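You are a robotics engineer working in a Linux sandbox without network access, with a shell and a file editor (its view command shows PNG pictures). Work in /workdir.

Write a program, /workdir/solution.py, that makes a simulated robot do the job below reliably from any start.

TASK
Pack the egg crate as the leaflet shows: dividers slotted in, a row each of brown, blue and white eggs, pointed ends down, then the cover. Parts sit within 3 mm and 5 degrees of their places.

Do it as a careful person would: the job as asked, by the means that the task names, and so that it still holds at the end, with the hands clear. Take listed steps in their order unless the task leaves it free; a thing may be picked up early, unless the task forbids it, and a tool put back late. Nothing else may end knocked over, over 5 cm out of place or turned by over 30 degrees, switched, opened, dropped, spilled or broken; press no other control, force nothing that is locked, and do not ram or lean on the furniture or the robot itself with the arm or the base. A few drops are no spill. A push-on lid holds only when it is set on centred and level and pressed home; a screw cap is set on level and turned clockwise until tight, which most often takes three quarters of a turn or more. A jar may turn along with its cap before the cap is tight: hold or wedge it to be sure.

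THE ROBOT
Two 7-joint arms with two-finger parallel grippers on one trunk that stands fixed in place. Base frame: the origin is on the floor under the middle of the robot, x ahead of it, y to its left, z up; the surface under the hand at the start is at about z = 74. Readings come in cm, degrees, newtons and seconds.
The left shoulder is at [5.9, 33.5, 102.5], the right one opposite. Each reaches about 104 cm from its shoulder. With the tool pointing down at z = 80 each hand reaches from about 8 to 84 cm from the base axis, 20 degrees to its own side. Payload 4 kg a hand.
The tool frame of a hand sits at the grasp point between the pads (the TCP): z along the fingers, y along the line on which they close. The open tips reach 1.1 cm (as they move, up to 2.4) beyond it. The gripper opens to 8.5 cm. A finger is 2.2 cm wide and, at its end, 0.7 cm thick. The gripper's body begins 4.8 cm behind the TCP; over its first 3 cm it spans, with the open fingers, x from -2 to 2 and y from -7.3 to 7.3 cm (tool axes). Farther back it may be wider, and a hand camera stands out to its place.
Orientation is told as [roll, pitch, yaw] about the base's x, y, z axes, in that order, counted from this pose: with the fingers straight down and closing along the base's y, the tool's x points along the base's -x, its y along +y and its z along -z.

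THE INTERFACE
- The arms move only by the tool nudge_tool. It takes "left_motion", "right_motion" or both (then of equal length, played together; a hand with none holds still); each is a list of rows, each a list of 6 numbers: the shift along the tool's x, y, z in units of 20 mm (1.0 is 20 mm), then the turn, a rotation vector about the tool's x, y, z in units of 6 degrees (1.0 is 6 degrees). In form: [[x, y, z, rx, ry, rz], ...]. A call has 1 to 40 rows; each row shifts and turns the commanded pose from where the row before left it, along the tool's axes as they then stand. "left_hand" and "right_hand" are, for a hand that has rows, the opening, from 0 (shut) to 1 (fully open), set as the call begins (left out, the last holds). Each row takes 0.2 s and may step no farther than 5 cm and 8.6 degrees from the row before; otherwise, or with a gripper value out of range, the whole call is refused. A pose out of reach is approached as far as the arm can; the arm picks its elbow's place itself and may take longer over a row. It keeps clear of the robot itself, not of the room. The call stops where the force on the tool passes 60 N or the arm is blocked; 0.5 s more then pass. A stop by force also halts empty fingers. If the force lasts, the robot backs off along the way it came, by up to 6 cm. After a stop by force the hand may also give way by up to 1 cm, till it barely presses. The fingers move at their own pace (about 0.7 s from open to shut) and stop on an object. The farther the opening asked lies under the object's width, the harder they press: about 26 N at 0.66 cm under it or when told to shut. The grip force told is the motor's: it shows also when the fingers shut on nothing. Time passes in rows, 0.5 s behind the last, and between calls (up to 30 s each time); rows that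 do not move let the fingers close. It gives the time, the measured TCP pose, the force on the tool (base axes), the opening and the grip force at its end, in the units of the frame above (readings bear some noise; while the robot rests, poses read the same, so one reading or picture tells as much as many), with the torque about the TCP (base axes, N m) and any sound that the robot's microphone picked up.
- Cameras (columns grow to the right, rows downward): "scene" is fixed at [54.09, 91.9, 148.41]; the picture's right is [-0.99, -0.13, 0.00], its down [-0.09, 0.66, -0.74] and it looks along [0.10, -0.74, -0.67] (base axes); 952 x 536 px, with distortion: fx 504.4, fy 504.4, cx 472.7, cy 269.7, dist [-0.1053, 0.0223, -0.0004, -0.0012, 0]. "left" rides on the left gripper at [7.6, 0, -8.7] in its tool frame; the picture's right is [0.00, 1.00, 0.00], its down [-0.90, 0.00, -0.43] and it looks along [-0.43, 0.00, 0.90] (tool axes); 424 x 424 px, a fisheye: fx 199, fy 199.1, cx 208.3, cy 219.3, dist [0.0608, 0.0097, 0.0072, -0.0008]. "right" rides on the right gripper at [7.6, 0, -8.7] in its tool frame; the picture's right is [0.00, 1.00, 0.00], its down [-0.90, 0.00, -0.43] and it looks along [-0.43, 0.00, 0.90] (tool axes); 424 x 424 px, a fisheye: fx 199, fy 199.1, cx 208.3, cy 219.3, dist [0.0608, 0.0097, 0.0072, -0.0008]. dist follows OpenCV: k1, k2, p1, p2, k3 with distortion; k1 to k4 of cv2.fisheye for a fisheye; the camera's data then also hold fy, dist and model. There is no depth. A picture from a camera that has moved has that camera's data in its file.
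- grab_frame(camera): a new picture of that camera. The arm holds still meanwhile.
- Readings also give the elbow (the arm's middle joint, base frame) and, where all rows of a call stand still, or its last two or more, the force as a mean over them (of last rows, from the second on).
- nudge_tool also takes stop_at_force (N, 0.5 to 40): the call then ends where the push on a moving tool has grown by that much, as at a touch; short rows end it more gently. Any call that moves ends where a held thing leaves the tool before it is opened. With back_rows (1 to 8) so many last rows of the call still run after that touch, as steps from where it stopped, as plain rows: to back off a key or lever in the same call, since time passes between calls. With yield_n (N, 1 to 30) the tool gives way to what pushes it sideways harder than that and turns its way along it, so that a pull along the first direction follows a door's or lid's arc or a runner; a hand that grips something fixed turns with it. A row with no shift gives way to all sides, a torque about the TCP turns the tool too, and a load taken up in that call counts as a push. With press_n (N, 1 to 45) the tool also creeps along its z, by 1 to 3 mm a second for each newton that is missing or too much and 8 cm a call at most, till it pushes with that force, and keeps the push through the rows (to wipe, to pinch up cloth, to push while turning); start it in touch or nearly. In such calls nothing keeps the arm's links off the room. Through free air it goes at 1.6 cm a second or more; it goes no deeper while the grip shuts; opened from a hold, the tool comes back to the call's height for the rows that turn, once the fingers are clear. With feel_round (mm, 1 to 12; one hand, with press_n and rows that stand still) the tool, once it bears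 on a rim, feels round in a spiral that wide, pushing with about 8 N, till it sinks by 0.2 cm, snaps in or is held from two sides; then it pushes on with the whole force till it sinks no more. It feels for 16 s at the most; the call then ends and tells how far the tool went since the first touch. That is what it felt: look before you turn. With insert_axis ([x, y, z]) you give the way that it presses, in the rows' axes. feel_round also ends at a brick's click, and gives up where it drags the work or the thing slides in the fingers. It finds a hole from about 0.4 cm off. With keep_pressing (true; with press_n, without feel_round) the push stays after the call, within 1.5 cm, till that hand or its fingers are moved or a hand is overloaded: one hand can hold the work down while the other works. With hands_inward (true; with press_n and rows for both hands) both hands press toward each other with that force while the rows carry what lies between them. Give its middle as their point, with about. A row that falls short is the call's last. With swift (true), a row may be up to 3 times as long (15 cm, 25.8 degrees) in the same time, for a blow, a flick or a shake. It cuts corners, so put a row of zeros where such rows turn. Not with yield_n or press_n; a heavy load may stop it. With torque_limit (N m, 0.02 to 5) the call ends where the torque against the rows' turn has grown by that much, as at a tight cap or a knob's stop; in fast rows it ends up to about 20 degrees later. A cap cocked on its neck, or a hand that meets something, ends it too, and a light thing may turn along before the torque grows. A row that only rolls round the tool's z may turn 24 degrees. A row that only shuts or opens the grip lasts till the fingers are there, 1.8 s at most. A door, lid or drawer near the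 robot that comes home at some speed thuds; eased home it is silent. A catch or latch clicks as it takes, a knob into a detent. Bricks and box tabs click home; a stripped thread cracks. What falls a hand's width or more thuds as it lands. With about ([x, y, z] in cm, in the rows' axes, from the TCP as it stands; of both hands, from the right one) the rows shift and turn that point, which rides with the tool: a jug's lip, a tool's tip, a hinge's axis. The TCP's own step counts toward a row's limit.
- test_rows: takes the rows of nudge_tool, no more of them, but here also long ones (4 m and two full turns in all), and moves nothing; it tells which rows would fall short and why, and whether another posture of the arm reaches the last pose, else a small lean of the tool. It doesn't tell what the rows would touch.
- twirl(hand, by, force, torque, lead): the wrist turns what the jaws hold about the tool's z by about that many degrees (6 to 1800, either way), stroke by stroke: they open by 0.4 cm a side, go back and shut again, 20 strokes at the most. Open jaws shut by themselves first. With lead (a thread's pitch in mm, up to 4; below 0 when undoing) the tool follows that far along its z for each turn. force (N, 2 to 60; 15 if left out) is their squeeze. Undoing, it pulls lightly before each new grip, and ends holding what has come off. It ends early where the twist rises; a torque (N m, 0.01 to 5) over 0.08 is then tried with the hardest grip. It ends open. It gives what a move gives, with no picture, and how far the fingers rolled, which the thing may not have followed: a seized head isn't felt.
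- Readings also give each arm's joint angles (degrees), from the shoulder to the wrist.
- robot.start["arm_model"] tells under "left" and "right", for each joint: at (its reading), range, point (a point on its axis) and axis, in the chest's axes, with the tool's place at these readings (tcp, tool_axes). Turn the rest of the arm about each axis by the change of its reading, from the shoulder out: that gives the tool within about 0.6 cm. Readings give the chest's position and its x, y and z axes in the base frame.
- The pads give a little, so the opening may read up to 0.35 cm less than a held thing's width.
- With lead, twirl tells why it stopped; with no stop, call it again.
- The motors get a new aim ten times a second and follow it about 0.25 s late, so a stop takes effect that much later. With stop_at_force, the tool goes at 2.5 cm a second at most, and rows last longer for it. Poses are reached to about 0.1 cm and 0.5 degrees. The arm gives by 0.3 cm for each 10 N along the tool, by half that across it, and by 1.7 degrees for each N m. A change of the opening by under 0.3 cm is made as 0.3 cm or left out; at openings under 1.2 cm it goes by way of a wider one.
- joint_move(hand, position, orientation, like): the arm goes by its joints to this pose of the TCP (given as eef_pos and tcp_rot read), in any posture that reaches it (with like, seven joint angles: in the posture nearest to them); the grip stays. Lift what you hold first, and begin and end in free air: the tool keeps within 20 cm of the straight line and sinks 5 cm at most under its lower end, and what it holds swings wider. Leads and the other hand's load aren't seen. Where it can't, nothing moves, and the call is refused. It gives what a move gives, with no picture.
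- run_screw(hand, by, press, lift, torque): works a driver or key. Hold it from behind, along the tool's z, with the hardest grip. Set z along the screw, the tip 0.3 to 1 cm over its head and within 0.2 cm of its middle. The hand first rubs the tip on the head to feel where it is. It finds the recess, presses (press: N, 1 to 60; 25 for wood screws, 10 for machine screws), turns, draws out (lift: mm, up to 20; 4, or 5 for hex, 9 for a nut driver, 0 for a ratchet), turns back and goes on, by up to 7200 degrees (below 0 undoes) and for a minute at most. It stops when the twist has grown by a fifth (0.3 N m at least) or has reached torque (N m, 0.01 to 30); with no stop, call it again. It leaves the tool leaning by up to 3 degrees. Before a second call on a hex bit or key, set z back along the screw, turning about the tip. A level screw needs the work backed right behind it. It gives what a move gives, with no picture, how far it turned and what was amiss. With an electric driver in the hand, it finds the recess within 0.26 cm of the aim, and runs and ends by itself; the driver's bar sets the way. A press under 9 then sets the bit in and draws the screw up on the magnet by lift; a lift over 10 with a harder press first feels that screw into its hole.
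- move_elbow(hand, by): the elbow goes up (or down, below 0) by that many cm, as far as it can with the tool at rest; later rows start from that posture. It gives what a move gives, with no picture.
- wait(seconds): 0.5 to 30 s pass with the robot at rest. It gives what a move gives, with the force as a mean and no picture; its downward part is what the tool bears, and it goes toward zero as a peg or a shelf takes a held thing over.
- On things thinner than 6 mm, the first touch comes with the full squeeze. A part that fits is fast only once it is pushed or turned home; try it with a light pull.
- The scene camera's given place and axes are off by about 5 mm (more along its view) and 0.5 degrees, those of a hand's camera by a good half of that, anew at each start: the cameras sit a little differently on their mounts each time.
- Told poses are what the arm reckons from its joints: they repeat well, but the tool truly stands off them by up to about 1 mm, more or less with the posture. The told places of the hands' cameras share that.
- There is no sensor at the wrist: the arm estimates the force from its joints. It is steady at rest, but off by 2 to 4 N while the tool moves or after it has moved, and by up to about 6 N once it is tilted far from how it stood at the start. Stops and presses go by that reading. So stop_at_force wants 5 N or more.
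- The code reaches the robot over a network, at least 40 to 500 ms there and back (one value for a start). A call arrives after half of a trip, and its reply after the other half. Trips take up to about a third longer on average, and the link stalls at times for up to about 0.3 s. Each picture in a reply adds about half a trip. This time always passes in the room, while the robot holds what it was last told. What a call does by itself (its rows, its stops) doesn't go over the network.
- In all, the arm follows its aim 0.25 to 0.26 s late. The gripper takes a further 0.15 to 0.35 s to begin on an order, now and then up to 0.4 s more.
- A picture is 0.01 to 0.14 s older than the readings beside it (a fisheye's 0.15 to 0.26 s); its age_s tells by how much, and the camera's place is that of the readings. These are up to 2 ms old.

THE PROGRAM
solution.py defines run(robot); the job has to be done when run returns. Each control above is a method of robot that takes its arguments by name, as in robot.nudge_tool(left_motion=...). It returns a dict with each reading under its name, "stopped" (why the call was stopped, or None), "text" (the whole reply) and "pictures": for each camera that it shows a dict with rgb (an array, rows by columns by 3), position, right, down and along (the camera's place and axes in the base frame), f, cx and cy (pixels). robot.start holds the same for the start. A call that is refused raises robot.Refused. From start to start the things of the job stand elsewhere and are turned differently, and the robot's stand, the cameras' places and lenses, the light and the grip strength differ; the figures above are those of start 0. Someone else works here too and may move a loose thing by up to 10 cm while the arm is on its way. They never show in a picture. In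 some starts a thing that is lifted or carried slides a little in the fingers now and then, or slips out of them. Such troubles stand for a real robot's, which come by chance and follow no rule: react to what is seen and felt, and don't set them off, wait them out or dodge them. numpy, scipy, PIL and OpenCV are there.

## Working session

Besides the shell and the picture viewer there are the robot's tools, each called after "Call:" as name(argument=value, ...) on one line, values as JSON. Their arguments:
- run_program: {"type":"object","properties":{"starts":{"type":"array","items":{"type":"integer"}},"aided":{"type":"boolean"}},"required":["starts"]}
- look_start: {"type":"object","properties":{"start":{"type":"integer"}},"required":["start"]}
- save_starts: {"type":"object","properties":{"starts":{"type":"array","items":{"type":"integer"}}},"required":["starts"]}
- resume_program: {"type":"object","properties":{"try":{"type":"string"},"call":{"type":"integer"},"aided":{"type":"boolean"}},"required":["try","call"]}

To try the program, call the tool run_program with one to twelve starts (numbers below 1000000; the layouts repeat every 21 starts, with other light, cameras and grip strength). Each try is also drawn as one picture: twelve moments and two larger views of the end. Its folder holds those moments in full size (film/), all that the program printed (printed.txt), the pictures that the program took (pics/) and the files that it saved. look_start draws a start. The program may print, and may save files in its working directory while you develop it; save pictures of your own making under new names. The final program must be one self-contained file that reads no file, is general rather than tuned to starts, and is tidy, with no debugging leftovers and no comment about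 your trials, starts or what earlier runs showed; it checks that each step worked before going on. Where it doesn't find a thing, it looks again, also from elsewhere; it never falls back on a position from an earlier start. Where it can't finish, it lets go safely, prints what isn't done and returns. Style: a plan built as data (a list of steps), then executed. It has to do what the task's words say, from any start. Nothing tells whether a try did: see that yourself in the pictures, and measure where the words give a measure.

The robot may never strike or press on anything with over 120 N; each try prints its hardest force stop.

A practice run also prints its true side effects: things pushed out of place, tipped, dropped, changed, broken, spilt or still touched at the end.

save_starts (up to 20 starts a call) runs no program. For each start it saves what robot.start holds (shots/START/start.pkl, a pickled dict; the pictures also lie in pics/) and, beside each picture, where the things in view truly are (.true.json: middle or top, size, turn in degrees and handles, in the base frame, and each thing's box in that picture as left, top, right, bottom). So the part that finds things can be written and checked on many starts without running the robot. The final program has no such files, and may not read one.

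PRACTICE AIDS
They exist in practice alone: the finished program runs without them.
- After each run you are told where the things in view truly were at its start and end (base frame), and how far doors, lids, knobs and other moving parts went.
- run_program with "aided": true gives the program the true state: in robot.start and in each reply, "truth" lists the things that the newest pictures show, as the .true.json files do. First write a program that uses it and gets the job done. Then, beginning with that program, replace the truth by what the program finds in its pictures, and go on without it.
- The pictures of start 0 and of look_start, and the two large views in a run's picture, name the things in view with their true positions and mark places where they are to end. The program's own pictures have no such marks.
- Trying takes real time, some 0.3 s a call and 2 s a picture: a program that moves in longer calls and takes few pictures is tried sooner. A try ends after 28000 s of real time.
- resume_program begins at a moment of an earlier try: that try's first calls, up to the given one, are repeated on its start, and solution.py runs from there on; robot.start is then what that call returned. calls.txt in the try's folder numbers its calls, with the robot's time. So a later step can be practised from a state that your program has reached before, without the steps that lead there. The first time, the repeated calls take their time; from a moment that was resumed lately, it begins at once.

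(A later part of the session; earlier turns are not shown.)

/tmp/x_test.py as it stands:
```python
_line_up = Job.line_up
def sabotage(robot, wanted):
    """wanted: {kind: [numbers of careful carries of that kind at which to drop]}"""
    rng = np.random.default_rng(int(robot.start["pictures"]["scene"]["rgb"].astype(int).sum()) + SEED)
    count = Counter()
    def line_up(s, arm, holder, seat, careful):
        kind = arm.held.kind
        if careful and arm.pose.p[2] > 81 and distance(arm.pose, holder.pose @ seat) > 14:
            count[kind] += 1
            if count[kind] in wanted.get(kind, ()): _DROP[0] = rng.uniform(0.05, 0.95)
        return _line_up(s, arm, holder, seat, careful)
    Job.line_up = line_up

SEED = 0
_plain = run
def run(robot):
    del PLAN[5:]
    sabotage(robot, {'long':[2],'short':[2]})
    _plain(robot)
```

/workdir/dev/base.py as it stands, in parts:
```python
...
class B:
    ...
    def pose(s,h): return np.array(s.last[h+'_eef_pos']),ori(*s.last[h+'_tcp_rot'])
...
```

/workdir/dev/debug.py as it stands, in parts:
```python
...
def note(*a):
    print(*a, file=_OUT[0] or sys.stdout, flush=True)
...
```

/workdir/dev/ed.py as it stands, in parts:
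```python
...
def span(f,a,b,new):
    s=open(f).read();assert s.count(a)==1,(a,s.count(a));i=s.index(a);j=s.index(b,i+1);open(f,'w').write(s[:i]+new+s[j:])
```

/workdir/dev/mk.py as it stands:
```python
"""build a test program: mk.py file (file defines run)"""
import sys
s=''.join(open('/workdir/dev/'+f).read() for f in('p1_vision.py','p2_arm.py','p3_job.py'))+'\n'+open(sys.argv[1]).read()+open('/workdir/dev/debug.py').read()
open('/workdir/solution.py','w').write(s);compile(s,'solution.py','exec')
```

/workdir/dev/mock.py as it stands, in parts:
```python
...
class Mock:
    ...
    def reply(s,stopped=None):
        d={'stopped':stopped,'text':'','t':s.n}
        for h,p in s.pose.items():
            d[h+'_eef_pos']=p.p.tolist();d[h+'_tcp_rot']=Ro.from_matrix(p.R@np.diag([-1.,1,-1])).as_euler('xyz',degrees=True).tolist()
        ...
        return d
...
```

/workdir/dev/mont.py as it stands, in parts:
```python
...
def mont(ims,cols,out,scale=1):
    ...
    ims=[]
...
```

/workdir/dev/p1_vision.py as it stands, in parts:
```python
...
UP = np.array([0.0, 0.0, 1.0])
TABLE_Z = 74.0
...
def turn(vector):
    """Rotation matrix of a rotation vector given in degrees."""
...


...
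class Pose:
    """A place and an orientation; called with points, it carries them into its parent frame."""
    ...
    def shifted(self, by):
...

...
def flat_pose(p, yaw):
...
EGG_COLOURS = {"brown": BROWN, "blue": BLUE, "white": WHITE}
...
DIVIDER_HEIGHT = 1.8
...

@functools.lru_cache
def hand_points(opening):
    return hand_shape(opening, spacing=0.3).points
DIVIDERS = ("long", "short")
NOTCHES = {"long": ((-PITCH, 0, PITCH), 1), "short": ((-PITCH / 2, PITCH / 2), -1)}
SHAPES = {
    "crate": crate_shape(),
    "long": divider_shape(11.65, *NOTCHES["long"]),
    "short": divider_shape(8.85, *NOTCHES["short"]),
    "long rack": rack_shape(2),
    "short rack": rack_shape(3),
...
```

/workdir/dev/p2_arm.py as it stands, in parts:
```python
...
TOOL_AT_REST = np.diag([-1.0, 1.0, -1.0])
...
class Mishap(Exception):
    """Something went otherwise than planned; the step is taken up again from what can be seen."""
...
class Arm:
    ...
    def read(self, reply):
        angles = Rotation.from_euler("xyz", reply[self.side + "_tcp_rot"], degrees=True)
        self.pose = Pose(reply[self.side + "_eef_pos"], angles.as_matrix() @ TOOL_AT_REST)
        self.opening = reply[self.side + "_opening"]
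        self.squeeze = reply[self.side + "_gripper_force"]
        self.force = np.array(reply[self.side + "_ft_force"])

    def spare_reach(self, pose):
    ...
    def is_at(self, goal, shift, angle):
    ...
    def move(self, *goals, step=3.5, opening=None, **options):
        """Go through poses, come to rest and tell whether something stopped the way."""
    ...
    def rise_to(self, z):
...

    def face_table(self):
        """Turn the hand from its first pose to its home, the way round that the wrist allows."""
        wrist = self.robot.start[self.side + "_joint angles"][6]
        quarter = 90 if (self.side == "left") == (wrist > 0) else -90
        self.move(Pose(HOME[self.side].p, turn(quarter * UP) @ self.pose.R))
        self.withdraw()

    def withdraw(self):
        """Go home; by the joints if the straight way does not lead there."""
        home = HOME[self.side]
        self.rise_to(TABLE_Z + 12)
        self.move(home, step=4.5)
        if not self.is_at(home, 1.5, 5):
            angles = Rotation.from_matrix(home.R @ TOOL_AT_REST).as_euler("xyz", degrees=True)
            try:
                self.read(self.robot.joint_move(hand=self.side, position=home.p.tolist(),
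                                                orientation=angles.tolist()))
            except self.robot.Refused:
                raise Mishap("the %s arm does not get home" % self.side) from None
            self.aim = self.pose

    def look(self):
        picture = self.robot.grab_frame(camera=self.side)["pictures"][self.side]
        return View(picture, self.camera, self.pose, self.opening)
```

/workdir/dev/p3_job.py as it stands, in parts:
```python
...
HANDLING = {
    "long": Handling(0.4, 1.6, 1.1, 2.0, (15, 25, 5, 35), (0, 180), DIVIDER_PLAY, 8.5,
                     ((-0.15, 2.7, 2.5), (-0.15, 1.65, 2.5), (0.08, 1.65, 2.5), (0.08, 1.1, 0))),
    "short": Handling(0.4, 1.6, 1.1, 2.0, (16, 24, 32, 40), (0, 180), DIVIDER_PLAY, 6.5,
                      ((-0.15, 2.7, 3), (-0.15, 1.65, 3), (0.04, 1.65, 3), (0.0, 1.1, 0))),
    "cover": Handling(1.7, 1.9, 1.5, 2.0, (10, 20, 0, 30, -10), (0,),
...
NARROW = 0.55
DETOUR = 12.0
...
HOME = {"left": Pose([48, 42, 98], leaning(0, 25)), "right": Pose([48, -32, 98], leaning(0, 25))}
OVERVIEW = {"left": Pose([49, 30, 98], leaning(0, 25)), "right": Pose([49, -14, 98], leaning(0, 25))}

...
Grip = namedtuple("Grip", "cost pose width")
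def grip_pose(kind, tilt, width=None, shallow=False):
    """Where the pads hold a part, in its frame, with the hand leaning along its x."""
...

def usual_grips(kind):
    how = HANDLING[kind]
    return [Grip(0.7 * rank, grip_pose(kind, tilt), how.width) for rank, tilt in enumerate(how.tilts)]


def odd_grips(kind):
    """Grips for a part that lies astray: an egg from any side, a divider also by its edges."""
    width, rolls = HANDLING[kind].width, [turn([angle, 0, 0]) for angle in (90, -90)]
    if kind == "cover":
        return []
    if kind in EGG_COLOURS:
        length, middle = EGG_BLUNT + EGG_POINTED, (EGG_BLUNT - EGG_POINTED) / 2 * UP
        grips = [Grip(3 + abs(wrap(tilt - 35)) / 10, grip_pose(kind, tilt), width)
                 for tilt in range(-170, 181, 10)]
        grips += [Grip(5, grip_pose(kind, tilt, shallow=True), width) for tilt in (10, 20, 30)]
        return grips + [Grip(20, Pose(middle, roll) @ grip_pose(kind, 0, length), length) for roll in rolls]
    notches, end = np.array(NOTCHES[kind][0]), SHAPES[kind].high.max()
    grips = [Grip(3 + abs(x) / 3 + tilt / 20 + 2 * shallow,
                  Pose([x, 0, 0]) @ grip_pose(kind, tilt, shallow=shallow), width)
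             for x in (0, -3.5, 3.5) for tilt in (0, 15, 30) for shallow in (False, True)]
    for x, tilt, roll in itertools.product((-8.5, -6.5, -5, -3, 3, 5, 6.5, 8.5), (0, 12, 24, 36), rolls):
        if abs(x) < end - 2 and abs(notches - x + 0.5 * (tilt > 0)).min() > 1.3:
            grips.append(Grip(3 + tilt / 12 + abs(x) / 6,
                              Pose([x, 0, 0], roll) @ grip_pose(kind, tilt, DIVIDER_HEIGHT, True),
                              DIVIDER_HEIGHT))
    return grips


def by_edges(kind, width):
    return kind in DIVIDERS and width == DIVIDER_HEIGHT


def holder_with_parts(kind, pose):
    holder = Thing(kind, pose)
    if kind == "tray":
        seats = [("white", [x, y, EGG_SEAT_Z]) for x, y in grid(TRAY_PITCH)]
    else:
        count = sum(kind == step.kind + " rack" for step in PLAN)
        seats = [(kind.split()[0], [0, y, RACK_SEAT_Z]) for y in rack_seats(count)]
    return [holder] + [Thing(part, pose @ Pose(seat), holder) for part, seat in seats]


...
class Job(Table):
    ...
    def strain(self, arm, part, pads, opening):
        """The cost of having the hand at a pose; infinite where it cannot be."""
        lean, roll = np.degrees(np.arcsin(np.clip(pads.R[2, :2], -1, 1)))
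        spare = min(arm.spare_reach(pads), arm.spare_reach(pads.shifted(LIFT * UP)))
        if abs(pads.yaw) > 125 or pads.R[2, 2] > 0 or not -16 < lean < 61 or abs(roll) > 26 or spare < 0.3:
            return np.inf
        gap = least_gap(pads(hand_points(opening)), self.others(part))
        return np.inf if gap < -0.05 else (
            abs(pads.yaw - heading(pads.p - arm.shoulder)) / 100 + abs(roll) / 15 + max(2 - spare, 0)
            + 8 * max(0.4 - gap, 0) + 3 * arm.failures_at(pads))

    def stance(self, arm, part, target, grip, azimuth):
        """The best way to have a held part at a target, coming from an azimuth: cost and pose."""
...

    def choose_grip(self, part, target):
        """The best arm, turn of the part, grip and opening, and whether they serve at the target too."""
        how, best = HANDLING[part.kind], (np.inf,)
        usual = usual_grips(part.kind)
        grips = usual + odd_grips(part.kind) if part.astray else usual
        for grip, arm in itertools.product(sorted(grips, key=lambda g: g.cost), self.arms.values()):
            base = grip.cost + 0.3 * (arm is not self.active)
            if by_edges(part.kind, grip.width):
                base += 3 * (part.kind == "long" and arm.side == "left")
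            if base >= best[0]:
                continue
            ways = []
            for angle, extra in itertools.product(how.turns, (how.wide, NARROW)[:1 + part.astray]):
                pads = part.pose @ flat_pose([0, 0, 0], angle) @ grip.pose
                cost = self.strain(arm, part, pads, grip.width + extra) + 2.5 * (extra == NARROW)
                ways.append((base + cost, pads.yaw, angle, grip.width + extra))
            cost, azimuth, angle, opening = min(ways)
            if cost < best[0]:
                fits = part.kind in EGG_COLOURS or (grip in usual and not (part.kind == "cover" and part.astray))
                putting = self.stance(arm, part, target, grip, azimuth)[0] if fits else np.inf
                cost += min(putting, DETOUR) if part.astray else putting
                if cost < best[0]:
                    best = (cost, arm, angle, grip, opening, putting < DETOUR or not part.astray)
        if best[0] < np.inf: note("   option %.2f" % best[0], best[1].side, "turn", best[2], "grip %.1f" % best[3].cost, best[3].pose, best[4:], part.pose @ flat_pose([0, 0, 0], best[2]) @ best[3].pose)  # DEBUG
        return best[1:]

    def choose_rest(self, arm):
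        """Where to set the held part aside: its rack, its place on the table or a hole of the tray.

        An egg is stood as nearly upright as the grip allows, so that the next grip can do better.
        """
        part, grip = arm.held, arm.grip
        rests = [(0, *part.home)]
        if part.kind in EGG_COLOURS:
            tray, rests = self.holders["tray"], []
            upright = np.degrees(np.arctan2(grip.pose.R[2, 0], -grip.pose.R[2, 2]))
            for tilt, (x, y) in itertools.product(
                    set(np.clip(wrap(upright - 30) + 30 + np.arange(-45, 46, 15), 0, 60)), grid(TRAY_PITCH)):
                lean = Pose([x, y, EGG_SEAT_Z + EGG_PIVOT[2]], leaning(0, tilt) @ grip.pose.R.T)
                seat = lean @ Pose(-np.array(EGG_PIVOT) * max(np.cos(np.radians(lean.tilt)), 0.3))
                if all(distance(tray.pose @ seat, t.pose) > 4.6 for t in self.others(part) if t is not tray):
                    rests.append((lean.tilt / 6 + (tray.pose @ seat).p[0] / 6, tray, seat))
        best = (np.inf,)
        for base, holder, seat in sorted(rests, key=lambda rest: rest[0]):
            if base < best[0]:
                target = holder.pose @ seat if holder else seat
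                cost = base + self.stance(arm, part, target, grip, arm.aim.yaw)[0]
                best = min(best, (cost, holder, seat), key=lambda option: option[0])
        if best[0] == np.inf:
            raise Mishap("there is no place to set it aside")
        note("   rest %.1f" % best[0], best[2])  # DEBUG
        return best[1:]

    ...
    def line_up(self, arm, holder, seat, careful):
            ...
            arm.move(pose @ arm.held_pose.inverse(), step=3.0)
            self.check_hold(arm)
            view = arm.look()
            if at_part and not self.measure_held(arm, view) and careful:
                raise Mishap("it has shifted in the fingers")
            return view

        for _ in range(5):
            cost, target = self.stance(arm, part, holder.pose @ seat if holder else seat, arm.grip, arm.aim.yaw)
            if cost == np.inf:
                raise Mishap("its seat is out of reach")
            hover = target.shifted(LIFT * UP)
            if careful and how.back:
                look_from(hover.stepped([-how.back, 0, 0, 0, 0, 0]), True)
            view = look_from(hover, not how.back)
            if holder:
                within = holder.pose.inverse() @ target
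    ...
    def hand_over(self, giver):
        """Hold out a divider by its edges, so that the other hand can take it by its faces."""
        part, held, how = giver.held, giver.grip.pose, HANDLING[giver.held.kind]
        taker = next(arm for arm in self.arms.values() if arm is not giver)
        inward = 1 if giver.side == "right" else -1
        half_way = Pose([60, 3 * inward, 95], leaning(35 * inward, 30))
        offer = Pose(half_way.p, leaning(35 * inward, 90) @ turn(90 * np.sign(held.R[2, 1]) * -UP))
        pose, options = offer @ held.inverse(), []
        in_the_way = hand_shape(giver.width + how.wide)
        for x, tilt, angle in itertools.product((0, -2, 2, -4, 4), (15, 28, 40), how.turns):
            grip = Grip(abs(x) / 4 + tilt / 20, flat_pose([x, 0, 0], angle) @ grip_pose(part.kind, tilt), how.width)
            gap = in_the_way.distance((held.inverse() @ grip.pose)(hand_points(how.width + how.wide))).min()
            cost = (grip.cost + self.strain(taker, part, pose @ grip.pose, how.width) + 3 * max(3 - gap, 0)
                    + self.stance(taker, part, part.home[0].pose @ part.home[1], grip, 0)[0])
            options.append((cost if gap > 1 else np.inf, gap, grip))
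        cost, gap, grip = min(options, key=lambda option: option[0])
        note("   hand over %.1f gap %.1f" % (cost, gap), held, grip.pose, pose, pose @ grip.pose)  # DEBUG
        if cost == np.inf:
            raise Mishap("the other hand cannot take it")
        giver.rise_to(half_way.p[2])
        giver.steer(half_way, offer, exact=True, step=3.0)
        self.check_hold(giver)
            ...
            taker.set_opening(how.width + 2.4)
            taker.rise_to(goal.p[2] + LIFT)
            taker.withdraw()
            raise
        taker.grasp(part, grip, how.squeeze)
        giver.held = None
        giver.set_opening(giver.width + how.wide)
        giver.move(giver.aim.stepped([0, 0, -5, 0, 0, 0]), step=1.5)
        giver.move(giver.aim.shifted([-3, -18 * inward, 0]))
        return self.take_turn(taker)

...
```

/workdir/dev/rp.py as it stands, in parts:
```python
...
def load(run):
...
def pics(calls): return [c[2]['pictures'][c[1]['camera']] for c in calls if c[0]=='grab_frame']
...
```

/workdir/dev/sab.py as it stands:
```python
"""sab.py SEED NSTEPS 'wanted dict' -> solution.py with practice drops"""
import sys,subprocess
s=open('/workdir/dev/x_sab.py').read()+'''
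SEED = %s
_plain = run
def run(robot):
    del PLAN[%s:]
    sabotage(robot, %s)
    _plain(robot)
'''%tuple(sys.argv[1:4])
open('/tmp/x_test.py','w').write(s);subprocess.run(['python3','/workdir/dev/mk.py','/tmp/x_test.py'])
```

Call:
run_program(starts=[0,1,3,6], aided=true)

```text
start 0: the program ran to its end; ended at 271 s after 165 calls; force stops 0; side effects: none; picture: runs/016_start0/film.png
truly, at the start (base frame, cm): egg crate middle [70.8, 15.0, 75.7], turned -101.0 degrees; long divider middle [48.8, 28.7, 75.7], turned -67.0 degrees; long divider middle [51.9, 30.0, 75.7], turned -67.0 degrees; short divider middle [49.4, -10.1, 75.7], turned -91.0 degrees; short divider middle [52.8, -10.1, 75.7], turned -91.0 degrees; short divider middle [56.2, -10.2, 75.7], turned -91.0 degrees; white egg middle [70.5, -29.6, 77.4], turned -98.0 degrees; white egg middle [66.8, -9.7, 77.4], turned -98.0 degrees; white egg middle [77.7, -24.1, 77.4], turned -98.0 degrees; white egg middle [72.3, -16.9, 77.4], turned -98.0 degrees; blue egg middle [65.1, -22.4, 77.4], turned -98.0 degrees; blue egg middle [76.9, -30.4, 77.4], turned -98.0 degrees; blue egg middle [73.1, -10.5, 77.4], turned -98.0 degrees; blue egg middle [78.6, -17.7, 77.4], turned -98.0 degrees; brown egg middle [71.4, -23.2, 77.4], turned -98.0 degrees; brown egg middle [65.9, -16.0, 77.4], turned -98.0 degrees
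truly, at the end (base frame, cm): egg crate middle [70.8, 14.9, 75.7], turned -101.0 degrees; long divider middle [64.5, 24.7, 77.6], turned -88.0 degrees; long divider middle [73.5, 14.4, 76.5], turned -101.0 degrees; short divider middle [49.4, -10.1, 75.7], turned -91.0 degrees; short divider middle [52.8, -10.1, 75.7], turned -91.0 degrees; short divider middle [56.2, -10.2, 75.7], turned -91.0 degrees; white egg middle [70.5, -29.6, 77.4], turned -98.0 degrees; white egg middle [66.8, -9.7, 77.4], turned -98.0 degrees; white egg middle [77.7, -24.1, 77.4], turned -98.0 degrees; white egg middle [72.3, -16.9, 77.4], turned -98.0 degrees; blue egg middle [65.1, -22.4, 77.4], turned -98.0 degrees; blue egg middle [76.9, -30.4, 77.4], turned -98.0 degrees; blue egg middle [73.1, -10.5, 77.4], turned -98.0 degrees; blue egg middle [78.6, -17.7, 77.4], turned -98.0 degrees; brown egg middle [71.4, -23.2, 77.4], turned -98.0 degrees; brown egg middle [65.9, -16.0, 77.4], turned -98.0 degrees
Not done: near long divider, middle short divider, right short divider, left short divider

start 1: the program ran to its end; ended at 317 s after 197 calls; force stops 0; side effects: none; picture: runs/016_start1/film.png
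truly, at the start (base frame, cm): egg crate middle [72.5, 17.6, 75.7], turned -93.0 degrees; long divider middle [50.4, 41.5, 75.7], turned -74.0 degrees; long divider middle [53.7, 42.4, 75.7], turned -74.0 degrees; short divider middle [47.8, 1.2, 75.7], turned -101.0 degrees; short divider middle [51.2, 0.6, 75.7], turned -101.0 degrees; short divider middle [54.5, -0.1, 75.7], turned -101.0 degrees; white egg middle [70.3, -23.7, 77.4], turned -88.0 degrees; white egg middle [63.2, -4.7, 77.4], turned -88.0 degrees; white egg middle [76.4, -17.1, 77.4], turned -88.0 degrees; white egg middle [69.8, -10.9, 77.4], turned -88.0 degrees; blue egg middle [63.6, -17.5, 77.4], turned -88.0 degrees; blue egg middle [76.7, -23.5, 77.4], turned -88.0 degrees; blue egg middle [69.6, -4.5, 77.4], turned -88.0 degrees; blue egg middle [76.2, -10.7, 77.4], turned -88.0 degrees; brown egg middle [70.0, -17.3, 77.4], turned -88.0 degrees; brown egg middle [63.4, -11.1, 77.4], turned -88.0 degrees
truly, at the end (base frame, cm): egg crate middle [72.7, 17.6, 75.7], turned -93.0 degrees; long divider middle [70.0, 17.7, 76.5], turned -93.0 degrees; long divider middle [75.5, 17.4, 76.5], turned -93.0 degrees; short divider middle [73.1, 23.2, 76.5], turned -3.0 degrees; short divider middle [72.8, 17.6, 76.5], turned -3.0 degrees; short divider middle [72.5, 12.0, 76.5], turned -3.0 degrees; white egg middle [70.3, -23.7, 77.4], turned -88.0 degrees; white egg middle [63.2, -4.7, 77.4], turned -88.0 degrees; white egg middle [76.4, -17.1, 77.4], turned -88.0 degrees; white egg middle [69.8, -10.9, 77.4], turned -88.0 degrees; blue egg middle [63.6, -17.5, 77.4], turned -88.0 degrees; blue egg middle [76.7, -23.5, 77.4], turned -88.0 degrees; blue egg middle [69.6, -4.5, 77.4],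 turned -88.0 degrees; blue egg middle [76.2, -10.7, 77.4], turned -88.0 degrees; brown egg middle [70.0, -17.3, 77.4], turned -88.0 degrees; brown egg middle [63.4, -11.1, 77.4], turned -88.0 degrees

start 3: the program ran to its end; ended at 545 s after 292 calls; force stops 0; side effects: none; picture: runs/016_start3/film.png
truly, at the start (base frame, cm): egg crate middle [72.8, 13.6, 75.7], turned -82.0 degrees; long divider middle [49.7, 30.5, 75.7], turned -107.0 degrees; long divider middle [52.9, 29.5, 75.7], turned -107.0 degrees; short divider middle [47.5, -4.9, 75.7], turned -79.0 degrees; short divider middle [50.9, -4.2, 75.7], turned -79.0 degrees; short divider middle [54.2, -3.6, 75.7], turned -79.0 degrees; white egg middle [71.1, -28.1, 77.4], turned -88.0 degrees; white egg middle [63.9, -9.1, 77.4], turned -88.0 degrees; white egg middle [77.3, -21.4, 77.4], turned -88.0 degrees; white egg middle [70.6, -15.3, 77.4], turned -88.0 degrees; blue egg middle [64.5, -21.9, 77.4], turned -88.0 degrees; blue egg middle [77.5, -27.8, 77.4], turned -88.0 degrees; blue egg middle [70.3, -8.9, 77.4], turned -88.0 degrees; blue egg middle [77.0, -15.0, 77.4], turned -88.0 degrees; brown egg middle [70.9, -21.7, 77.4], turned -88.0 degrees; brown egg middle [64.2, -15.5, 77.4], turned -88.0 degrees
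truly, at the end (base frame, cm): egg crate middle [73.2, 13.5, 75.7], turned -82.0 degrees; long divider middle [76.0, 13.9, 76.5], turned 98.0 degrees; long divider middle [70.4, 13.2, 76.5], turned -82.0 degrees; short divider middle [74.0, 8.0, 76.5], turned -172.0 degrees; short divider middle [73.2, 13.5, 76.5], turned 8.0 degrees; short divider middle [72.4, 19.1, 76.5], turned -172.0 degrees; white egg middle [71.1, -28.1, 77.4], turned -88.0 degrees; white egg middle [63.9, -9.1, 77.4], turned -88.0 degrees; white egg middle [77.3, -21.4, 77.4], turned -88.0 degrees; white egg middle [70.6, -15.3, 77.4], turned -88.0 degrees; blue egg middle [64.5, -21.9, 77.4], turned -88.0 degrees; blue egg middle [77.5, -27.8, 77.4], turned -88.0 degrees; blue egg middle [70.3, -8.9, 77.4], turned -88.0 degrees; blue egg middle [77.0, -15.0, 77.4], turned -88.0 degrees; brown egg middle [70.9, -21.7, 77.4], turned -88.0 degrees; brown egg middle [64.2, -15.5, 77.4], turned -88.0 degrees

start 6: the program ran to its end; ended at 251 s after 163 calls; force stops 0; side effects: none; picture: runs/016_start6/film.png
truly, at the start (base frame, cm): egg crate middle [69.4, 17.1, 75.7], turned -95.0 degrees; long divider middle [50.4, 33.0, 75.7], turned -86.0 degrees; long divider middle [53.8, 33.3, 75.7], turned -86.0 degrees; short divider middle [46.8, -10.4, 75.7], turned -79.0 degrees; short divider middle [50.1, -9.8, 75.7], turned -79.0 degrees; short divider middle [53.5, -9.2, 75.7], turned -79.0 degrees; white egg middle [67.8, -22.5, 77.4], turned -91.0 degrees; white egg middle [61.7, -3.2, 77.4], turned -91.0 degrees; white egg middle [74.3, -16.2, 77.4], turned -91.0 degrees; white egg middle [68.0, -9.7, 77.4], turned -91.0 degrees; blue egg middle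 [61.5, -16.0, 77.4], turned -91.0 degrees; blue egg middle [74.2, -22.6, 77.4], turned -91.0 degrees; blue egg middle [68.1, -3.3, 77.4], turned -91.0 degrees; blue egg middle [74.4, -9.8, 77.4], turned -91.0 degrees; brown egg middle [67.9, -16.1, 77.4], turned -91.0 degrees; brown egg middle [61.6, -9.6, 77.4], turned -91.0 degrees
truly, at the end (base frame, cm): egg crate middle [69.4, 17.2, 75.7], turned -95.0 degrees; long divider middle [59.0, 29.3, 74.9], turned -91.0 degrees; long divider middle [72.3, 17.0, 76.5], turned -95.0 degrees; short divider middle [46.8, -10.4, 75.7], turned -79.0 degrees; short divider middle [50.1, -9.8, 75.7], turned -79.0 degrees; short divider middle [53.5, -9.2, 75.7], turned -79.0 degrees; white egg middle [67.8, -22.5, 77.4], turned -91.0 degrees; white egg middle [61.7, -3.2, 77.4], turned -91.0 degrees; white egg middle [74.3, -16.2, 77.4], turned -91.0 degrees; white egg middle [68.0, -9.7, 77.4], turned -91.0 degrees; blue egg middle [61.5, -16.0, 77.4], turned -91.0 degrees; blue egg middle [74.2, -22.6, 77.4], turned -91.0 degrees; blue egg middle [68.1, -3.3, 77.4], turned -91.0 degrees; blue egg middle [74.4, -9.8, 77.4], turned -91.0 degrees; brown egg middle [67.9, -16.1, 77.4], turned -91.0 degrees; brown egg middle [61.6, -9.6, 77.4], turned -91.0 degrees
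Not done: near long divider, middle short divider, right short divider, left short divider
```

```bash
cd /workdir; cat > dev/ev.sh <<'EOF'
#!/bin/bash
# ev.sh RUN [lines] [nth drop]: the notes from a drop on, without routine lines
awk -v n=${3:-1} '/dropped on purpose|left the tool/{f++} f>=n' /workdir/runs/$1/notes.txt | grep -v "agree\|^   hold\|entry\|overhang\|on edge\|in hand \[\|sits\|^STEP" | awk '/picture/{split($0,a," ");p=a[2];next} {if(p!="")printf "[%s]",p; p=""; print}' | cut -c1-${W:-175} | head -${2:-30}
EOF
chmod +x dev/ev.sh; dev/ev.sh 016_start0 16; echo; dev/ev.sh 016_start6 22
```

```text
   !! dropped on purpose at <69.91 24.42 85.18 y-101.6 t165.0>
PRINT near long divider: it is not in the hand
[21]   recognise long evidence 0.58 <64.73 23.62 76.80 y-88.7 t12.2> score 0.45 <64.53 24.24 77.72 y-87.7 t55.8> [-0.04  0.36  0.45  0.1   0.05]
   notch lead 5.4
[22]PRINT near long divider: it is out of reach
[26]   recognise long evidence 0.65 <64.42 24.85 77.82 y-87.2 t28.2> score 0.49 <64.54 24.70 77.73 y-87.8 t55.4> [-0.03  0.34  0.49  0.21  0.  ]
   notch lead 30.2
[27]PRINT near long divider: it is out of reach
[31]   recognise long evidence 0.65 <64.40 24.98 77.65 y-87.4 t30.8> score 0.49 <64.52 24.68 77.77 y-87.7 t55.7> [0.02 0.34 0.49 0.22 0.01]
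   notch lead 30.2
[32]PRINT near long divider: it is out of reach
[36]   recognise long evidence 0.65 <64.42 24.83 78.02 y-89.1 t35.7> score 0.49 <64.53 24.67 77.80 y-87.7 t55.8> [0.02 0.35 0.49 0.28 0.02]
   notch lead 30.5
[37]PRINT near long divider: it is out of reach
[41]   recognise long evidence 0.65 <64.43 24.87 77.66 y-87.6 t17.7> score 0.49 <64.53 24.68 77.73 y-87.7 t55.6> [ 0.02  0.33  0.49  0.21 -0.01]
   notch lead 33.9

   !! dropped on purpose at <62.42 28.61 85.09 y-92.8 t165.4>
PRINT near long divider: it is not in the hand
[21]   recognise long evidence 0.53 <58.99 28.61 74.92 y-91.3 t0.7> score 0.45 <58.96 29.32 74.89 y-91.3 t1.8> [0.45 0.26 0.27 0.32 0.02]
[22]PRINT near long divider: it is out of reach
[26]   recognise long evidence 0.55 <59.04 28.80 74.80 y-91.2 t7.5> score 0.37 <58.91 29.34 74.99 y-91.6 t1.2> [0.37 0.29 0.1  0.16 0.05]
[27]PRINT near long divider: it is out of reach
[31]   recognise long evidence 0.59 <59.01 29.11 74.74 y-91.1 t5.4> score 0.39 <58.92 29.32 74.93 y-91.7 t1.1> [0.39 0.28 0.15 0.2  0.04]
[32]PRINT near long divider: it is out of reach
[36]   recognise long evidence 0.57 <59.05 28.87 74.70 y-90.8 t171.3> score 0.37 <58.95 29.33 74.90 y-91.7 t1.1> [0.37 0.31 0.17 0.24 0.05]
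[37]PRINT near long divider: it is out of reach
[41]   recognise long evidence 0.57 <59.00 28.40 74.67 y-90.8 t8.6> score 0.36 <58.92 29.32 74.96 y-91.6 t1.4> [0.36 0.29 0.18 0.25 0.05]
[42]PRINT near long divider: it is out of reach
[46]   recognise long evidence 0.60 <59.03 29.06 74.66 y-90.8 t12.9> score 0.36 <58.94 29.33 74.90 y-91.7 t1.2> [0.36 0.32 0.08 0.16 0.02]
[47]PRINT near long divider: it is out of reach
[51]   recognise long evidence 0.59 <59.05 29.23 74.71 y-90.8 t172.6> score 0.37 <58.93 29.35 74.94 y-91.7 t1.4> [ 0.37  0.29  0.1   0.12 -0.03]
[52]PRINT near long divider: it is out of reach
[56]   recognise long evidence 0.57 <59.02 28.80 74.62 y-91.1 t11.0> score 0.37 <58.95 29.30 74.94 y-91.6 t0.9> [ 0.37  0.3   0.15  0.27 -0.05]
[57]PRINT near long divider: it is out of reach
[61]   recognise long evidence 0.60 <59.02 28.92 74.64 y-90.6 t175.1> score 0.37 <58.93 29.32 74.90 y-91.6 t1.2> [0.37 0.31 0.1  0.14 0.03]
[62]PRINT near long divider: it is out of reach
[66]   recognise long evidence 0.58 <59.03 29.08 74.81 y-91.0 t10.6> score 0.39 <58.92 29.34 74.96 y-91.7 t1.1> [0.39 0.25 0.1  0.13 0.03]
PRINT Stopped: gave up on the near long divider
```

```bash
cd /workdir; dev/ev.sh 016_start1 30; echo; dev/ev.sh 016_start3 50
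```

```text
   !! dropped on purpose at <63.73 32.02 84.93 y-86.6 t164.8>
PRINT near long divider: it is not in the hand
[21]   recognise long evidence 0.62 <60.67 34.33 74.99 y-83.1 t4.1> score 0.69 <60.70 33.85 74.91 y-83.1 t1.2> [ 0.69  0.04 -0.06  0.07  0.16]
   option 7.34 left turn 180 grip 0.0 <-0.60 -0.00 1.73 y0.0 t165.0> (2.0, np.True_) <60.73 33.25 76.64 y97.2 t164.7>
[22]   measure long <60.68 33.77 74.91 y96.9 t1.2> 0.82/134 True
[24]   down [0.07 0.04 0.  ] [-1.9 -1.8 -0.1]
[25]INSPECT
[29]   option 5.28 left turn 0 grip 0.0 <-0.64 -0.00 1.74 y0.0 t164.0> (2.0, np.True_) <51.47 1.21 77.44 y-100.7 t164.0>
[30]   measure short <51.23 0.59 75.66 y-100.1 t0.0> 0.57/90 True
[32]   down [ 0.07 -0.06  0.02] [0.4 0.2 0.1]
[33]   option 5.33 left turn 0 grip 0.0 <-0.64 -0.00 1.74 y0.0 t164.0> (2.0, np.True_) <54.71 0.62 77.40 y-100.2 t164.0>
[34]   measure short <54.53 -0.03 75.66 y-99.9 t0.0> 0.56/90 True
   !! dropped on purpose at <65.28 12.43 85.26 y-2.9 t163.9>
PRINT right short divider: it is not in the hand
[38]   recognise short evidence 0.54 <65.14 11.24 78.21 y-11.8 t1.5> score 0.64 <65.44 11.25 78.26 y-11.6 t0.4> [ 0.64  0.07  0.17  0.27 -0.04]
   option 4.68 left turn 0 grip 0.0 <-0.64 -0.00 1.74 y0.0 t164.0> (2.0, np.True_) <64.81 11.37 80.00 y-11.7 t164.0>
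[39]   measure short <65.38 11.18 78.26 y-11.6 t0.4> 0.71/104 True
[41]   down [-0.04 -0.03  0.11] [-1.1 -0.6  0. ]
[42]INSPECT
[46]   option 5.20 left turn 0 grip 0.0 <-0.64 -0.00 1.74 y0.0 t164.0> (2.0, np.True_) <48.01 1.57 77.40 y-99.4 t164.0>
[47]   measure short <47.90 1.13 75.66 y-99.6 t0.0> 0.56/89 True
[49]   down [ 0.07 -0.01 -0.01] [-0.3 -0.7  1.1]
[50]INSPECT
[54]PRINT The crate is packed.

   !! dropped on purpose at <61.63 25.31 84.92 y-11.9 t164.8>
PRINT near long divider: it is not in the hand
[21]   recognise long evidence 0.62 <61.62 28.30 74.86 y4.0 t145.9> score 0.44 <60.99 28.30 74.85 y3.8 t90.2> [-0.01  0.44  0.38  0.42  0.05]
   notch lead -23.5
   option 18.61 left turn 0 grip 3.5 <-3.00 -2.34 0.00 y0.0 t90.0> (3.4000000000000004, False) <58.09 28.10 77.31 y3.8 t177.7>
[22]   measure long <60.98 28.29 74.85 y3.8 t89.8> 0.94/189 True
   hand over 4.2 gap 3.9 <-2.93 -1.89 0.00 y0.0 t90.0> <4.60 -0.00 1.73 y180.0 t165.0> <59.87 -6.48 95.00 y-125.0 t0.0> <57.23 -10.25 96.73 y55.0 t165.0>
   taker 0.4 [-0.8  0.4  0.5] [-1.6  0.8  0.8]
   .. call 94 left hand out of reach, approached as far as the arm can: row 6 (row 6: joint 4, 7 at its end (1 is at the shoulder); short by 3.1 cm and 0.0 degrees)
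   .. call 95 left hand out of reach, approached as far as the arm can: row 1 (row 1: joint 4, 7 at its end (1 is at the shoulder); short by 1.6 cm and 7.0 degrees)
   rest 2.3 <0.00 1.70 1.70 y0.0 t0.0>
[23]   back down [-0.03 -0.    0.1 ] [-1.   2.1  4.6]
INSPECT
[27]   option 6.09 left turn 180 grip 0.0 <-0.60 -0.00 1.73 y0.0 t165.0> (2.0, np.True_) <52.79 28.88 77.46 y72.4 t165.0>
[28]   measure long <53.19 29.50 75.73 y72.7 t0.0> 0.51/121 True
[30]   down [-0.   -0.06 -0.07] [-2.4  0.9  0.5]
[31]   option 5.13 left turn 0 grip 0.0 <-0.64 -0.00 1.74 y0.0 t164.0> (2.0, np.True_) <50.91 -3.43 77.44 y-78.9 t164.0>
[32]   measure short <50.97 -4.27 75.73 y-79.3 t0.0> 0.27/98 True
[34]   down [0.07 0.01 0.03] [-0.9  2.4  2.2]
[35]   option 5.15 left turn 0 grip 0.0 <-0.64 -0.00 1.74 y0.0 t164.0> (2.0, np.True_) <47.50 -4.26 77.47 y-79.2 t164.0>
[36]   measure short <47.64 -4.87 75.73 y-79.6 t0.0> 0.25/97 True
   !! dropped on purpose at <53.97 -0.57 84.78 y-50.6 t163.9>
PRINT right short divider: it is not in the hand
[40]   recognise short evidence 0.39 <47.62 -1.83 76.37 y-58.0 t9.6> score 0.48 <48.19 -2.57 75.99 y-59.2 t90.4> [0.05 0.48 0.41 0.37 0.11]
   notch lead 20.4
[44]   recognise short evidence 0.46 <47.72 -1.73 76.09 y-58.0 t10.5> score 0.46 <48.25 -2.61 76.05 y-59.2 t90.1> [0.03 0.46 0.38 0.35 0.08]
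   notch lead 14.0
   option 16.31 left turn 0 grip 3.8 <5.00 2.34 0.00 y0.0 t90.0> (3.4000000000000004, False) <50.79 -6.88 78.46 y-59.2 t179.3>
[45]   measure short <48.23 -2.65 76.05 y-59.2 t90.1> 0.51/133 True
   hand over 4.3 gap 3.4 <5.00 1.75 0.00 y0.0 t90.0> <-2.60 0.00 1.73 y0.0 t165.0> <58.57 -8.10 95.00 y55.0 t0.0> <57.07 -10.23 96.73 y55.0 t165.0>
   taker 0.4 [ 2.2 -0.6  0.5] [-0.8 -0.2  0.1]
   .. call 202 left hand out of reach, approached as far as the arm can: row 6 (row 6: joint 4 at its end (1 is at the shoulder); short by 3.1 cm and 0.0 degrees)
   .. call 203 left hand out of reach, approached as far as the arm can: row 1 (row 1: joint 4 at its end (1 is at the shoulder); short by 1.1 cm and 4.0 degrees)
   rest 2.7 <0.00 -3.40 1.70 y0.0 t0.0>
[46]   back down [ 0.03 -0.01 -0.  ] [-0.4 -0.3  3.5]
INSPECT
[50]   option 5.16 left turn 180 grip 0.0 <-0.64 -0.00 1.74 y0.0 t164.0> (2.0, np.True_) <47.53 -4.23 77.47 y-79.8 t164.0>
[51]   measure short <47.53 -4.92 75.73 y-81.1 t0.0> 0.31/90 True
[53]   !! call 235 t=454.4 stopped: stopped in row 9 (left hand): the force on the tool changed by as much as was asked; the commanded pose now lies on the row's line, as far 
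   down [-0.01 -0.09  1.39] [-0.6  2.4 -0.9]
[55]   down [-0.   -0.04  0.16] [-3.2  1.8  4.5]
[56]INSPECT
[60]   option 5.14 left turn 0 grip 0.0 <-0.64 -0.00 1.74 y0.0 t164.0> (2.0, np.True_) <54.09 -3.09 77.47 y-81.1 t164.0>
   .. call 258 left hand out of reach, approached as far as the arm can: row 8 (row 8: joint 7 at its end (1 is at the shoulder); short by 1.4 cm and 6.0 degrees)
   .. call 259 left hand out of reach, approached as far as the arm can: row 1 (row 1: joint 7 at its end (1 is at the shoulder); short by 1.4 cm and 6.0 degrees)
   .. call 260 left hand out of reach, approached as far as the arm can: row 1 (row 1: joint 7 at its end (1 is at the shoulder); short by 1.5 cm and 6.0 degrees)
PRINT left short divider: the left arm does not get there
   option 5.83 left turn 0 grip 0.7 <-0.94 -0.00 1.77 y0.0 t156.0> (2.0, np.True_) <54.05 -2.79 77.50 y-81.1 t156.0>
   .. call 261 left hand out of reach, approached as far as the arm can: row 1 (row 1: joint 7 at its end (1 is at the shoulder); short by 0.6 cm and 4.0 degrees)
   .. call 262 left hand out of reach, approached as far as the arm can: row 1 (row 1: joint 7 at its end (1 is at the shoulder); short by 0.5 cm and 4.0 degrees)
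```

```bash
cd /workdir; python3 - <<'EOF'
import sys;sys.path.insert(0,'dev')
from rp import *
a=pics(load('016_start0')[1]);b=pics(load('016_start6')[1])
mont([np.ascontiguousarray(p['rgb'][40:330,:,::-1]) for p in(a[23],a[24],b[23])],3,'/tmp/m.png')
st,calls=load('016_start3')
print([ (t['name'],t['centre'],t.get('tilt')) for t in load('016_start0')[1][-3][2].get('truth',[]) if 'long' in t['name']])
for i in (2,8,70,84,86,87,93,94,95,96,116,190,196,202,203,204,225,250,256,258,264,292):
    r=calls[i-1][2]
    if 'left_joint angles' in r: print(i,np.round(r['left_eef_pos']),np.round(r['left_tcp_rot']),np.round(r['left_joint angles']),np.round(r['right_joint angles']))
EOF
```

```text
[('long divider', [64.5, 24.7, 77.6], 70), ('long divider', [73.5, 14.4, 76.5], 0)]
2 [48. 42. 98.] [  0.  25. 180.] [-24.   7.  -8. 119. -12.  31.  27.] [ -9.  18. -44.  87.  13.  80. 144.]
8 [48. 42. 98.] [  0.  25. 180.] [-29.   7. -13. 119. -11.  31.  25.] [ 24.  13. -11. 111.  26.  38. -52.]
70 [46. 26. 89.] [ -0.  25. 169.] [ -5.  16. -18. 132.  30.  10. -29.] [-49.  10. -57. 120.  22.  31. -22.]
84 [60. -3. 95.] [-90.   0.  55.] [ 83. 103.  88. 127. -11. -79.  -6.] [-49.  10. -57. 120.  22.  31. -22.]
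86 [60. -3. 95.] [-90.   0.  55.] [ 82. 103.  88. 128. -10. -80.  -6.] [-60.   3. -64. 112.   7.  41.  -7.]
87 [60. -3. 95.] [-90.   0.  55.] [ 82. 103.  88. 128. -10. -80.  -6.] [-14.  41. -62.  80.  34.  65.   7.]
93 [56. -0. 95.] [-90.   0.  55.] [ 84. 105.  87. 136. -12. -88.  -8.] [-14.  43. -61.  83.  37.  62.   6.]
94 [54. 15. 95.] [-90.   0.  55.] [-46.  98. -70. 145.  23. -66. 175.] [-14.  43. -61.  83.  37.  62.   6.]
95 [54. 15. 95.] [-90.   0.  55.] [-46.  98. -70. 145.  23. -66. 175.] [-14.  43. -61.  83.  37.  62.   6.]
96 [48. 42. 98.] [  0.  25. 180.] [-65.  12. -55. 118.   9.  31.   6.] [-14.  43. -61.  83.  37.  62.   6.]
190 [51. -7. 80.] [  0.   1. 121.] [ 23.  59. -41.  70.  39.  63.  -7.] [-50.  10. -58. 120.  22.  31. -22.]
196 [60. -3. 95.] [  90.   -0. -125.] [  6.  64. -37. 125.   9. -88. -57.] [-14.  42. -62.  80.  35.  66.   7.]
202 [54. 15. 95.] [  90.   -0. -125.] [-48. 115. -84. 145.  10. -62.  19.] [-13.  43. -61.  83.  36.  62.   6.]
203 [54. 16. 95.] [  87.    2. -126.] [-51. 110. -84. 145.   6. -59.  19.] [-13.  43. -61.  83.  36.  62.   6.]
204 [48. 42. 98.] [  -0.   25. -180.] [ -62.   73. -123.  118.  -99.  -97.  119.] [-13.  43. -61.  83.  36.  62.   6.]
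225 [47. -4. 78.] [ 0. 16. 99.] [ -1.  90. -97.  95. -87. -81. 168.] [-50.  10. -59. 120.  23.  32. -24.]
250 [70. 14. 86.] [ -0.  25. 163.] [-18.  80. -94.  82. -81. -79. 130.] [-50.  10. -59. 120.  23.  32. -24.]
256 [68.  2. 86.] [ -0.  25. 153.] [ -5.  80. -93.  78. -81. -78. 132.] [-50.  10. -59. 120.  23.  32. -24.]
258 [55. -3. 85.] [ -0.  17. 105.] [  -2.   88. -106.   82.  -88.  -90.  175.] [-50.  10. -59. 120.  23.  32. -24.]
264 [54. -4. 84.] [  0.  16. -81.] [  26.   76.  -76.   41. -105. -107.   16.] [-50.  10. -59. 120.  23.  32. -24.]
292 [48. 42. 98.] [  0.  25. 180.] [ -68.   65. -115.  118. -103.  -84.  123.] [-50.  10. -59. 120.  23.  32. -24.]
```

View /tmp/m.png

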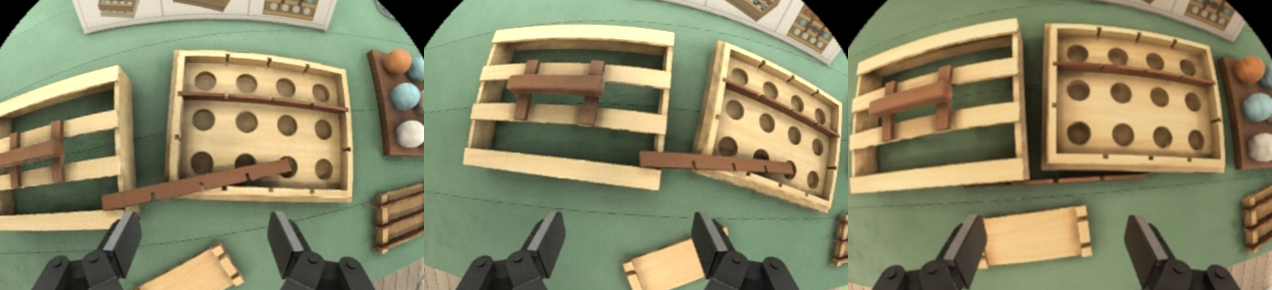

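```bash
cd /workdir; python3 - <<'EOF'
import sys;sys.path.insert(0,'dev');from ed import *
span(p3,'    notches, end = np.array(NOTCHES','def by_edges','''    end, grips = int(SHAPES[kind].high.max()) - 1, []
    for x, tilt in itertools.product(range(-end, end + 1), (0, 15, 30)):
        cost, along = 3 + abs(x) / 4 + tilt / 15, Pose([x, 0, 0])
        grips += [Grip(cost + 2 * shallow, along @ grip_pose(kind, tilt, shallow=shallow), width)
                  for shallow in (False, True)]
        if abs(x) >= 3 and min(abs(notch - x + tilt / 50) for notch in NOTCHES[kind][0]) > 1.3:
            grips += [Grip(cost, Pose(along.p, roll) @ grip_pose(kind, tilt, DIVIDER_HEIGHT, True),
                           DIVIDER_HEIGHT) for roll in rolls]
    return grips


''')
sub(p3,'abs(roll) > 26','abs(roll) > 46')
span(p3,'    def choose_grip(','    def choose_rest','''    def onward(self, arm, part, target, grip, azimuth):
        """The cost of going on with a part in a grip, and whether that leads straight to the target."""
        egg = part.kind in EGG_COLOURS
        fits = egg or not part.astray or (part.kind in DIVIDERS and grip in usual_grips(part.kind))
        cost = self.stance(arm, part, target, grip, azimuth)[0] if fits else np.inf
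        if cost < DETOUR or not part.astray:
            return cost, True
        if egg or by_edges(part.kind, grip.width):
            return DETOUR + 3 * (part.kind == "long" and arm.side == "left"), False
        return DETOUR + self.stance(arm, part, place(*part.home), grip, azimuth)[0] / 3, False

    def choose_grip(self, part, target):
        """The best arm, turn of the part, grip and opening, and whether they serve at the target too."""
        how, best = HANDLING[part.kind], (np.inf,)
        grips = usual_grips(part.kind) + (odd_grips(part.kind) if part.astray else [])
        for grip, arm in itertools.product(sorted(grips, key=lambda g: g.cost), self.arms.values()):
            base, ways = grip.cost + 0.3 * (arm is not self.active), []
            if base >= best[0]:
                continue
            for angle, extra in itertools.product(how.turns, (how.wide, NARROW)[:1 + part.astray]):
                pads = part.pose @ flat_pose([0, 0, 0], angle) @ grip.pose
                cost = self.strain(arm, part, pads, grip.width + extra) + 2.5 * (extra == NARROW)
                ways.append((base + cost, pads.yaw, angle, grip.width + extra))
            cost, azimuth, angle, opening = min(ways)
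            if cost < best[0]:
                rest, direct = self.onward(arm, part, target, grip, azimuth)
                if cost + rest < best[0]:
                    best = (cost + rest, arm, angle, grip, opening, direct)
        if best[0] < np.inf: note("   option %.2f" % best[0], best[1].side, "turn", best[2], "grip %.1f" % best[3].cost, best[3].pose, best[4:], part.pose @ flat_pose([0, 0, 0], best[2]) @ best[3].pose)  # DEBUG
        return best[1:]

''')
sub(p3,'def usual_grips(kind):','@functools.lru_cache\ndef usual_grips(kind):')
sub(p3,'''def holder_with_parts(''','''def place(holder, seat):
    """The pose of a seat in a holder; with no holder, the seat is a pose on the table."""
    return holder.pose @ seat if holder else seat


def holder_with_parts(''')
sub(p3,'''                target = holder.pose @ seat if holder else seat
                cost = base + self.stance(arm, part, target, grip, arm.aim.yaw)[0]
''','''                cost = base + self.stance(arm, part, place(holder, seat), grip, arm.aim.yaw)[0]
''')
sub(p3,'self.stance(arm, part, holder.pose @ seat if holder else seat, arm.grip','self.stance(arm, part, place(holder, seat), arm.grip')
sub(p3,'part.home[0].pose @ part.home[1], grip, 0)','place(*part.home), grip, 0)')
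sub(p3,'Pose([60, 3 * inward, 95]','Pose([63, 3 * inward, 95]')
sub(p3,'''        giver.move(giver.aim.shifted([-3, -18 * inward, 0]))
''','''        taker.rise_to(goal.p[2] + 10)
        giver.move(giver.aim.shifted([4, -9 * inward, 0]))
''')
sub(p3,'''OVERVIEW = ''','''HOME_POSTURE = [-50, 10, -50, 120, 15, 30, 0]
OVERVIEW = ''')
sub(p2,'''        self.force = np.array(reply[self.side + "_ft_force"])
''','''        self.joints = reply[self.side + "_joint angles"]
        self.force = np.array(reply[self.side + "_ft_force"])  # DEBUG
''')
span(p2,'    def face_table(','    def look(','''    def face_table(self):
        """Turn the hand from its first pose to its home, the way round that the wrist allows."""
        quarter = 90 if (self.side == "left") == (self.joints[6] > 0) else -90
        self.move(Pose(HOME[self.side].p, turn(quarter * UP) @ self.pose.R))
        self.withdraw()

    def withdraw(self):
        """Go home; by the joints if the straight way falls short or leaves the wrist bent backward."""
        home = HOME[self.side]
        self.rise_to(TABLE_Z + 12)
        self.move(home, step=4.5)
        if self.joints[5] < 0 or not self.is_at(home, 1.5, 5):
            angles = Rotation.from_matrix(home.R @ TOOL_AT_REST).as_euler("xyz", degrees=True)
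            with contextlib.suppress(self.robot.Refused):
                note("   !! joint move from", self.joints)  # DEBUG
                self.read(self.robot.joint_move(hand=self.side, position=home.p.tolist(),
                                                orientation=angles.tolist(), like=HOME_POSTURE))
                note("   !! joint move to", self.joints)  # DEBUG
            self.aim = self.pose
        if not self.is_at(home, 5, 20):
            raise Mishap("the %s arm does not get home" % self.side)

''')
EOF
python3 dev/sab.py 0 5 "{'long':[2],'short':[2]}"
python3 - <<'EOF'
import sys,glob,pickle,numpy as np
for d in sorted(glob.glob('/workdir/runs/015*')):
    st,calls=pickle.load(open(d+'/calls.pkl','rb'))
    for h,H in(('left',[48,42,98]),('right',[48,-32,98])):
        J=np.array([c[2][h+'_joint angles'] for c in calls if c[0]=='nudge_tool' and np.abs(np.array(c[2][h+'_eef_pos'])-H).max()<.5][2:])
        print(d[-8:],h,J.min(0).round(),J.max(0).round())
EOF
```

```text
_start11 left [-75.   6. -71. 117. -16.  30. -10.] [-14.  18.   4. 119.  26.  33.  30.]
_start11 right [-58.   8. -71. 119.  15.  30. -33.] [-39.  15. -44. 120.  33.  34. -16.]
_start12 left [-72.   6. -66. 117. -15.  31.  -4.] [-17.  16.   0. 119.  20.  32.  29.]
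_start12 right [-59.   6. -73. 119.   6.  30. -36.] [-19.  16. -22. 120.  36.  35.  -8.]
5_start2 left [-71.   6. -64. 118. -15.  30.  -2.] [-17.  15.   0. 119.  18.  32.  29.]
5_start2 right [-60.   6. -74. 119.   8.  30. -37.] [-20.  17. -24. 120.  37.  36.  -9.]
5_start4 left [-69.   6. -61. 118. -17.  31.   0.] [ -8.  15.  10. 120.  16.  32.  32.]
5_start4 right [-59.   6. -73. 119.   6.  30. -36.] [-19.  17. -22. 120.  36.  35.  -7.]
5_start5 left [-73.   7. -67. 117. -12.  30.  -6.] [-26.  17.  -9. 119.  22.  33.  26.]
5_start5 right [-58.   6. -70. 119.   8.  30. -32.] [-25.  15. -29. 120.  32.  34.  -9.]
5_start7 left [-75.   6. -71. 117. -15.  30. -10.] [-15.  19.   3. 119.  26.  33.  29.]
5_start7 right [-53.   4. -63. 120.  -1.  29. -26.] [ 14.  12.  13. 122.  26.  32.  -1.]
```

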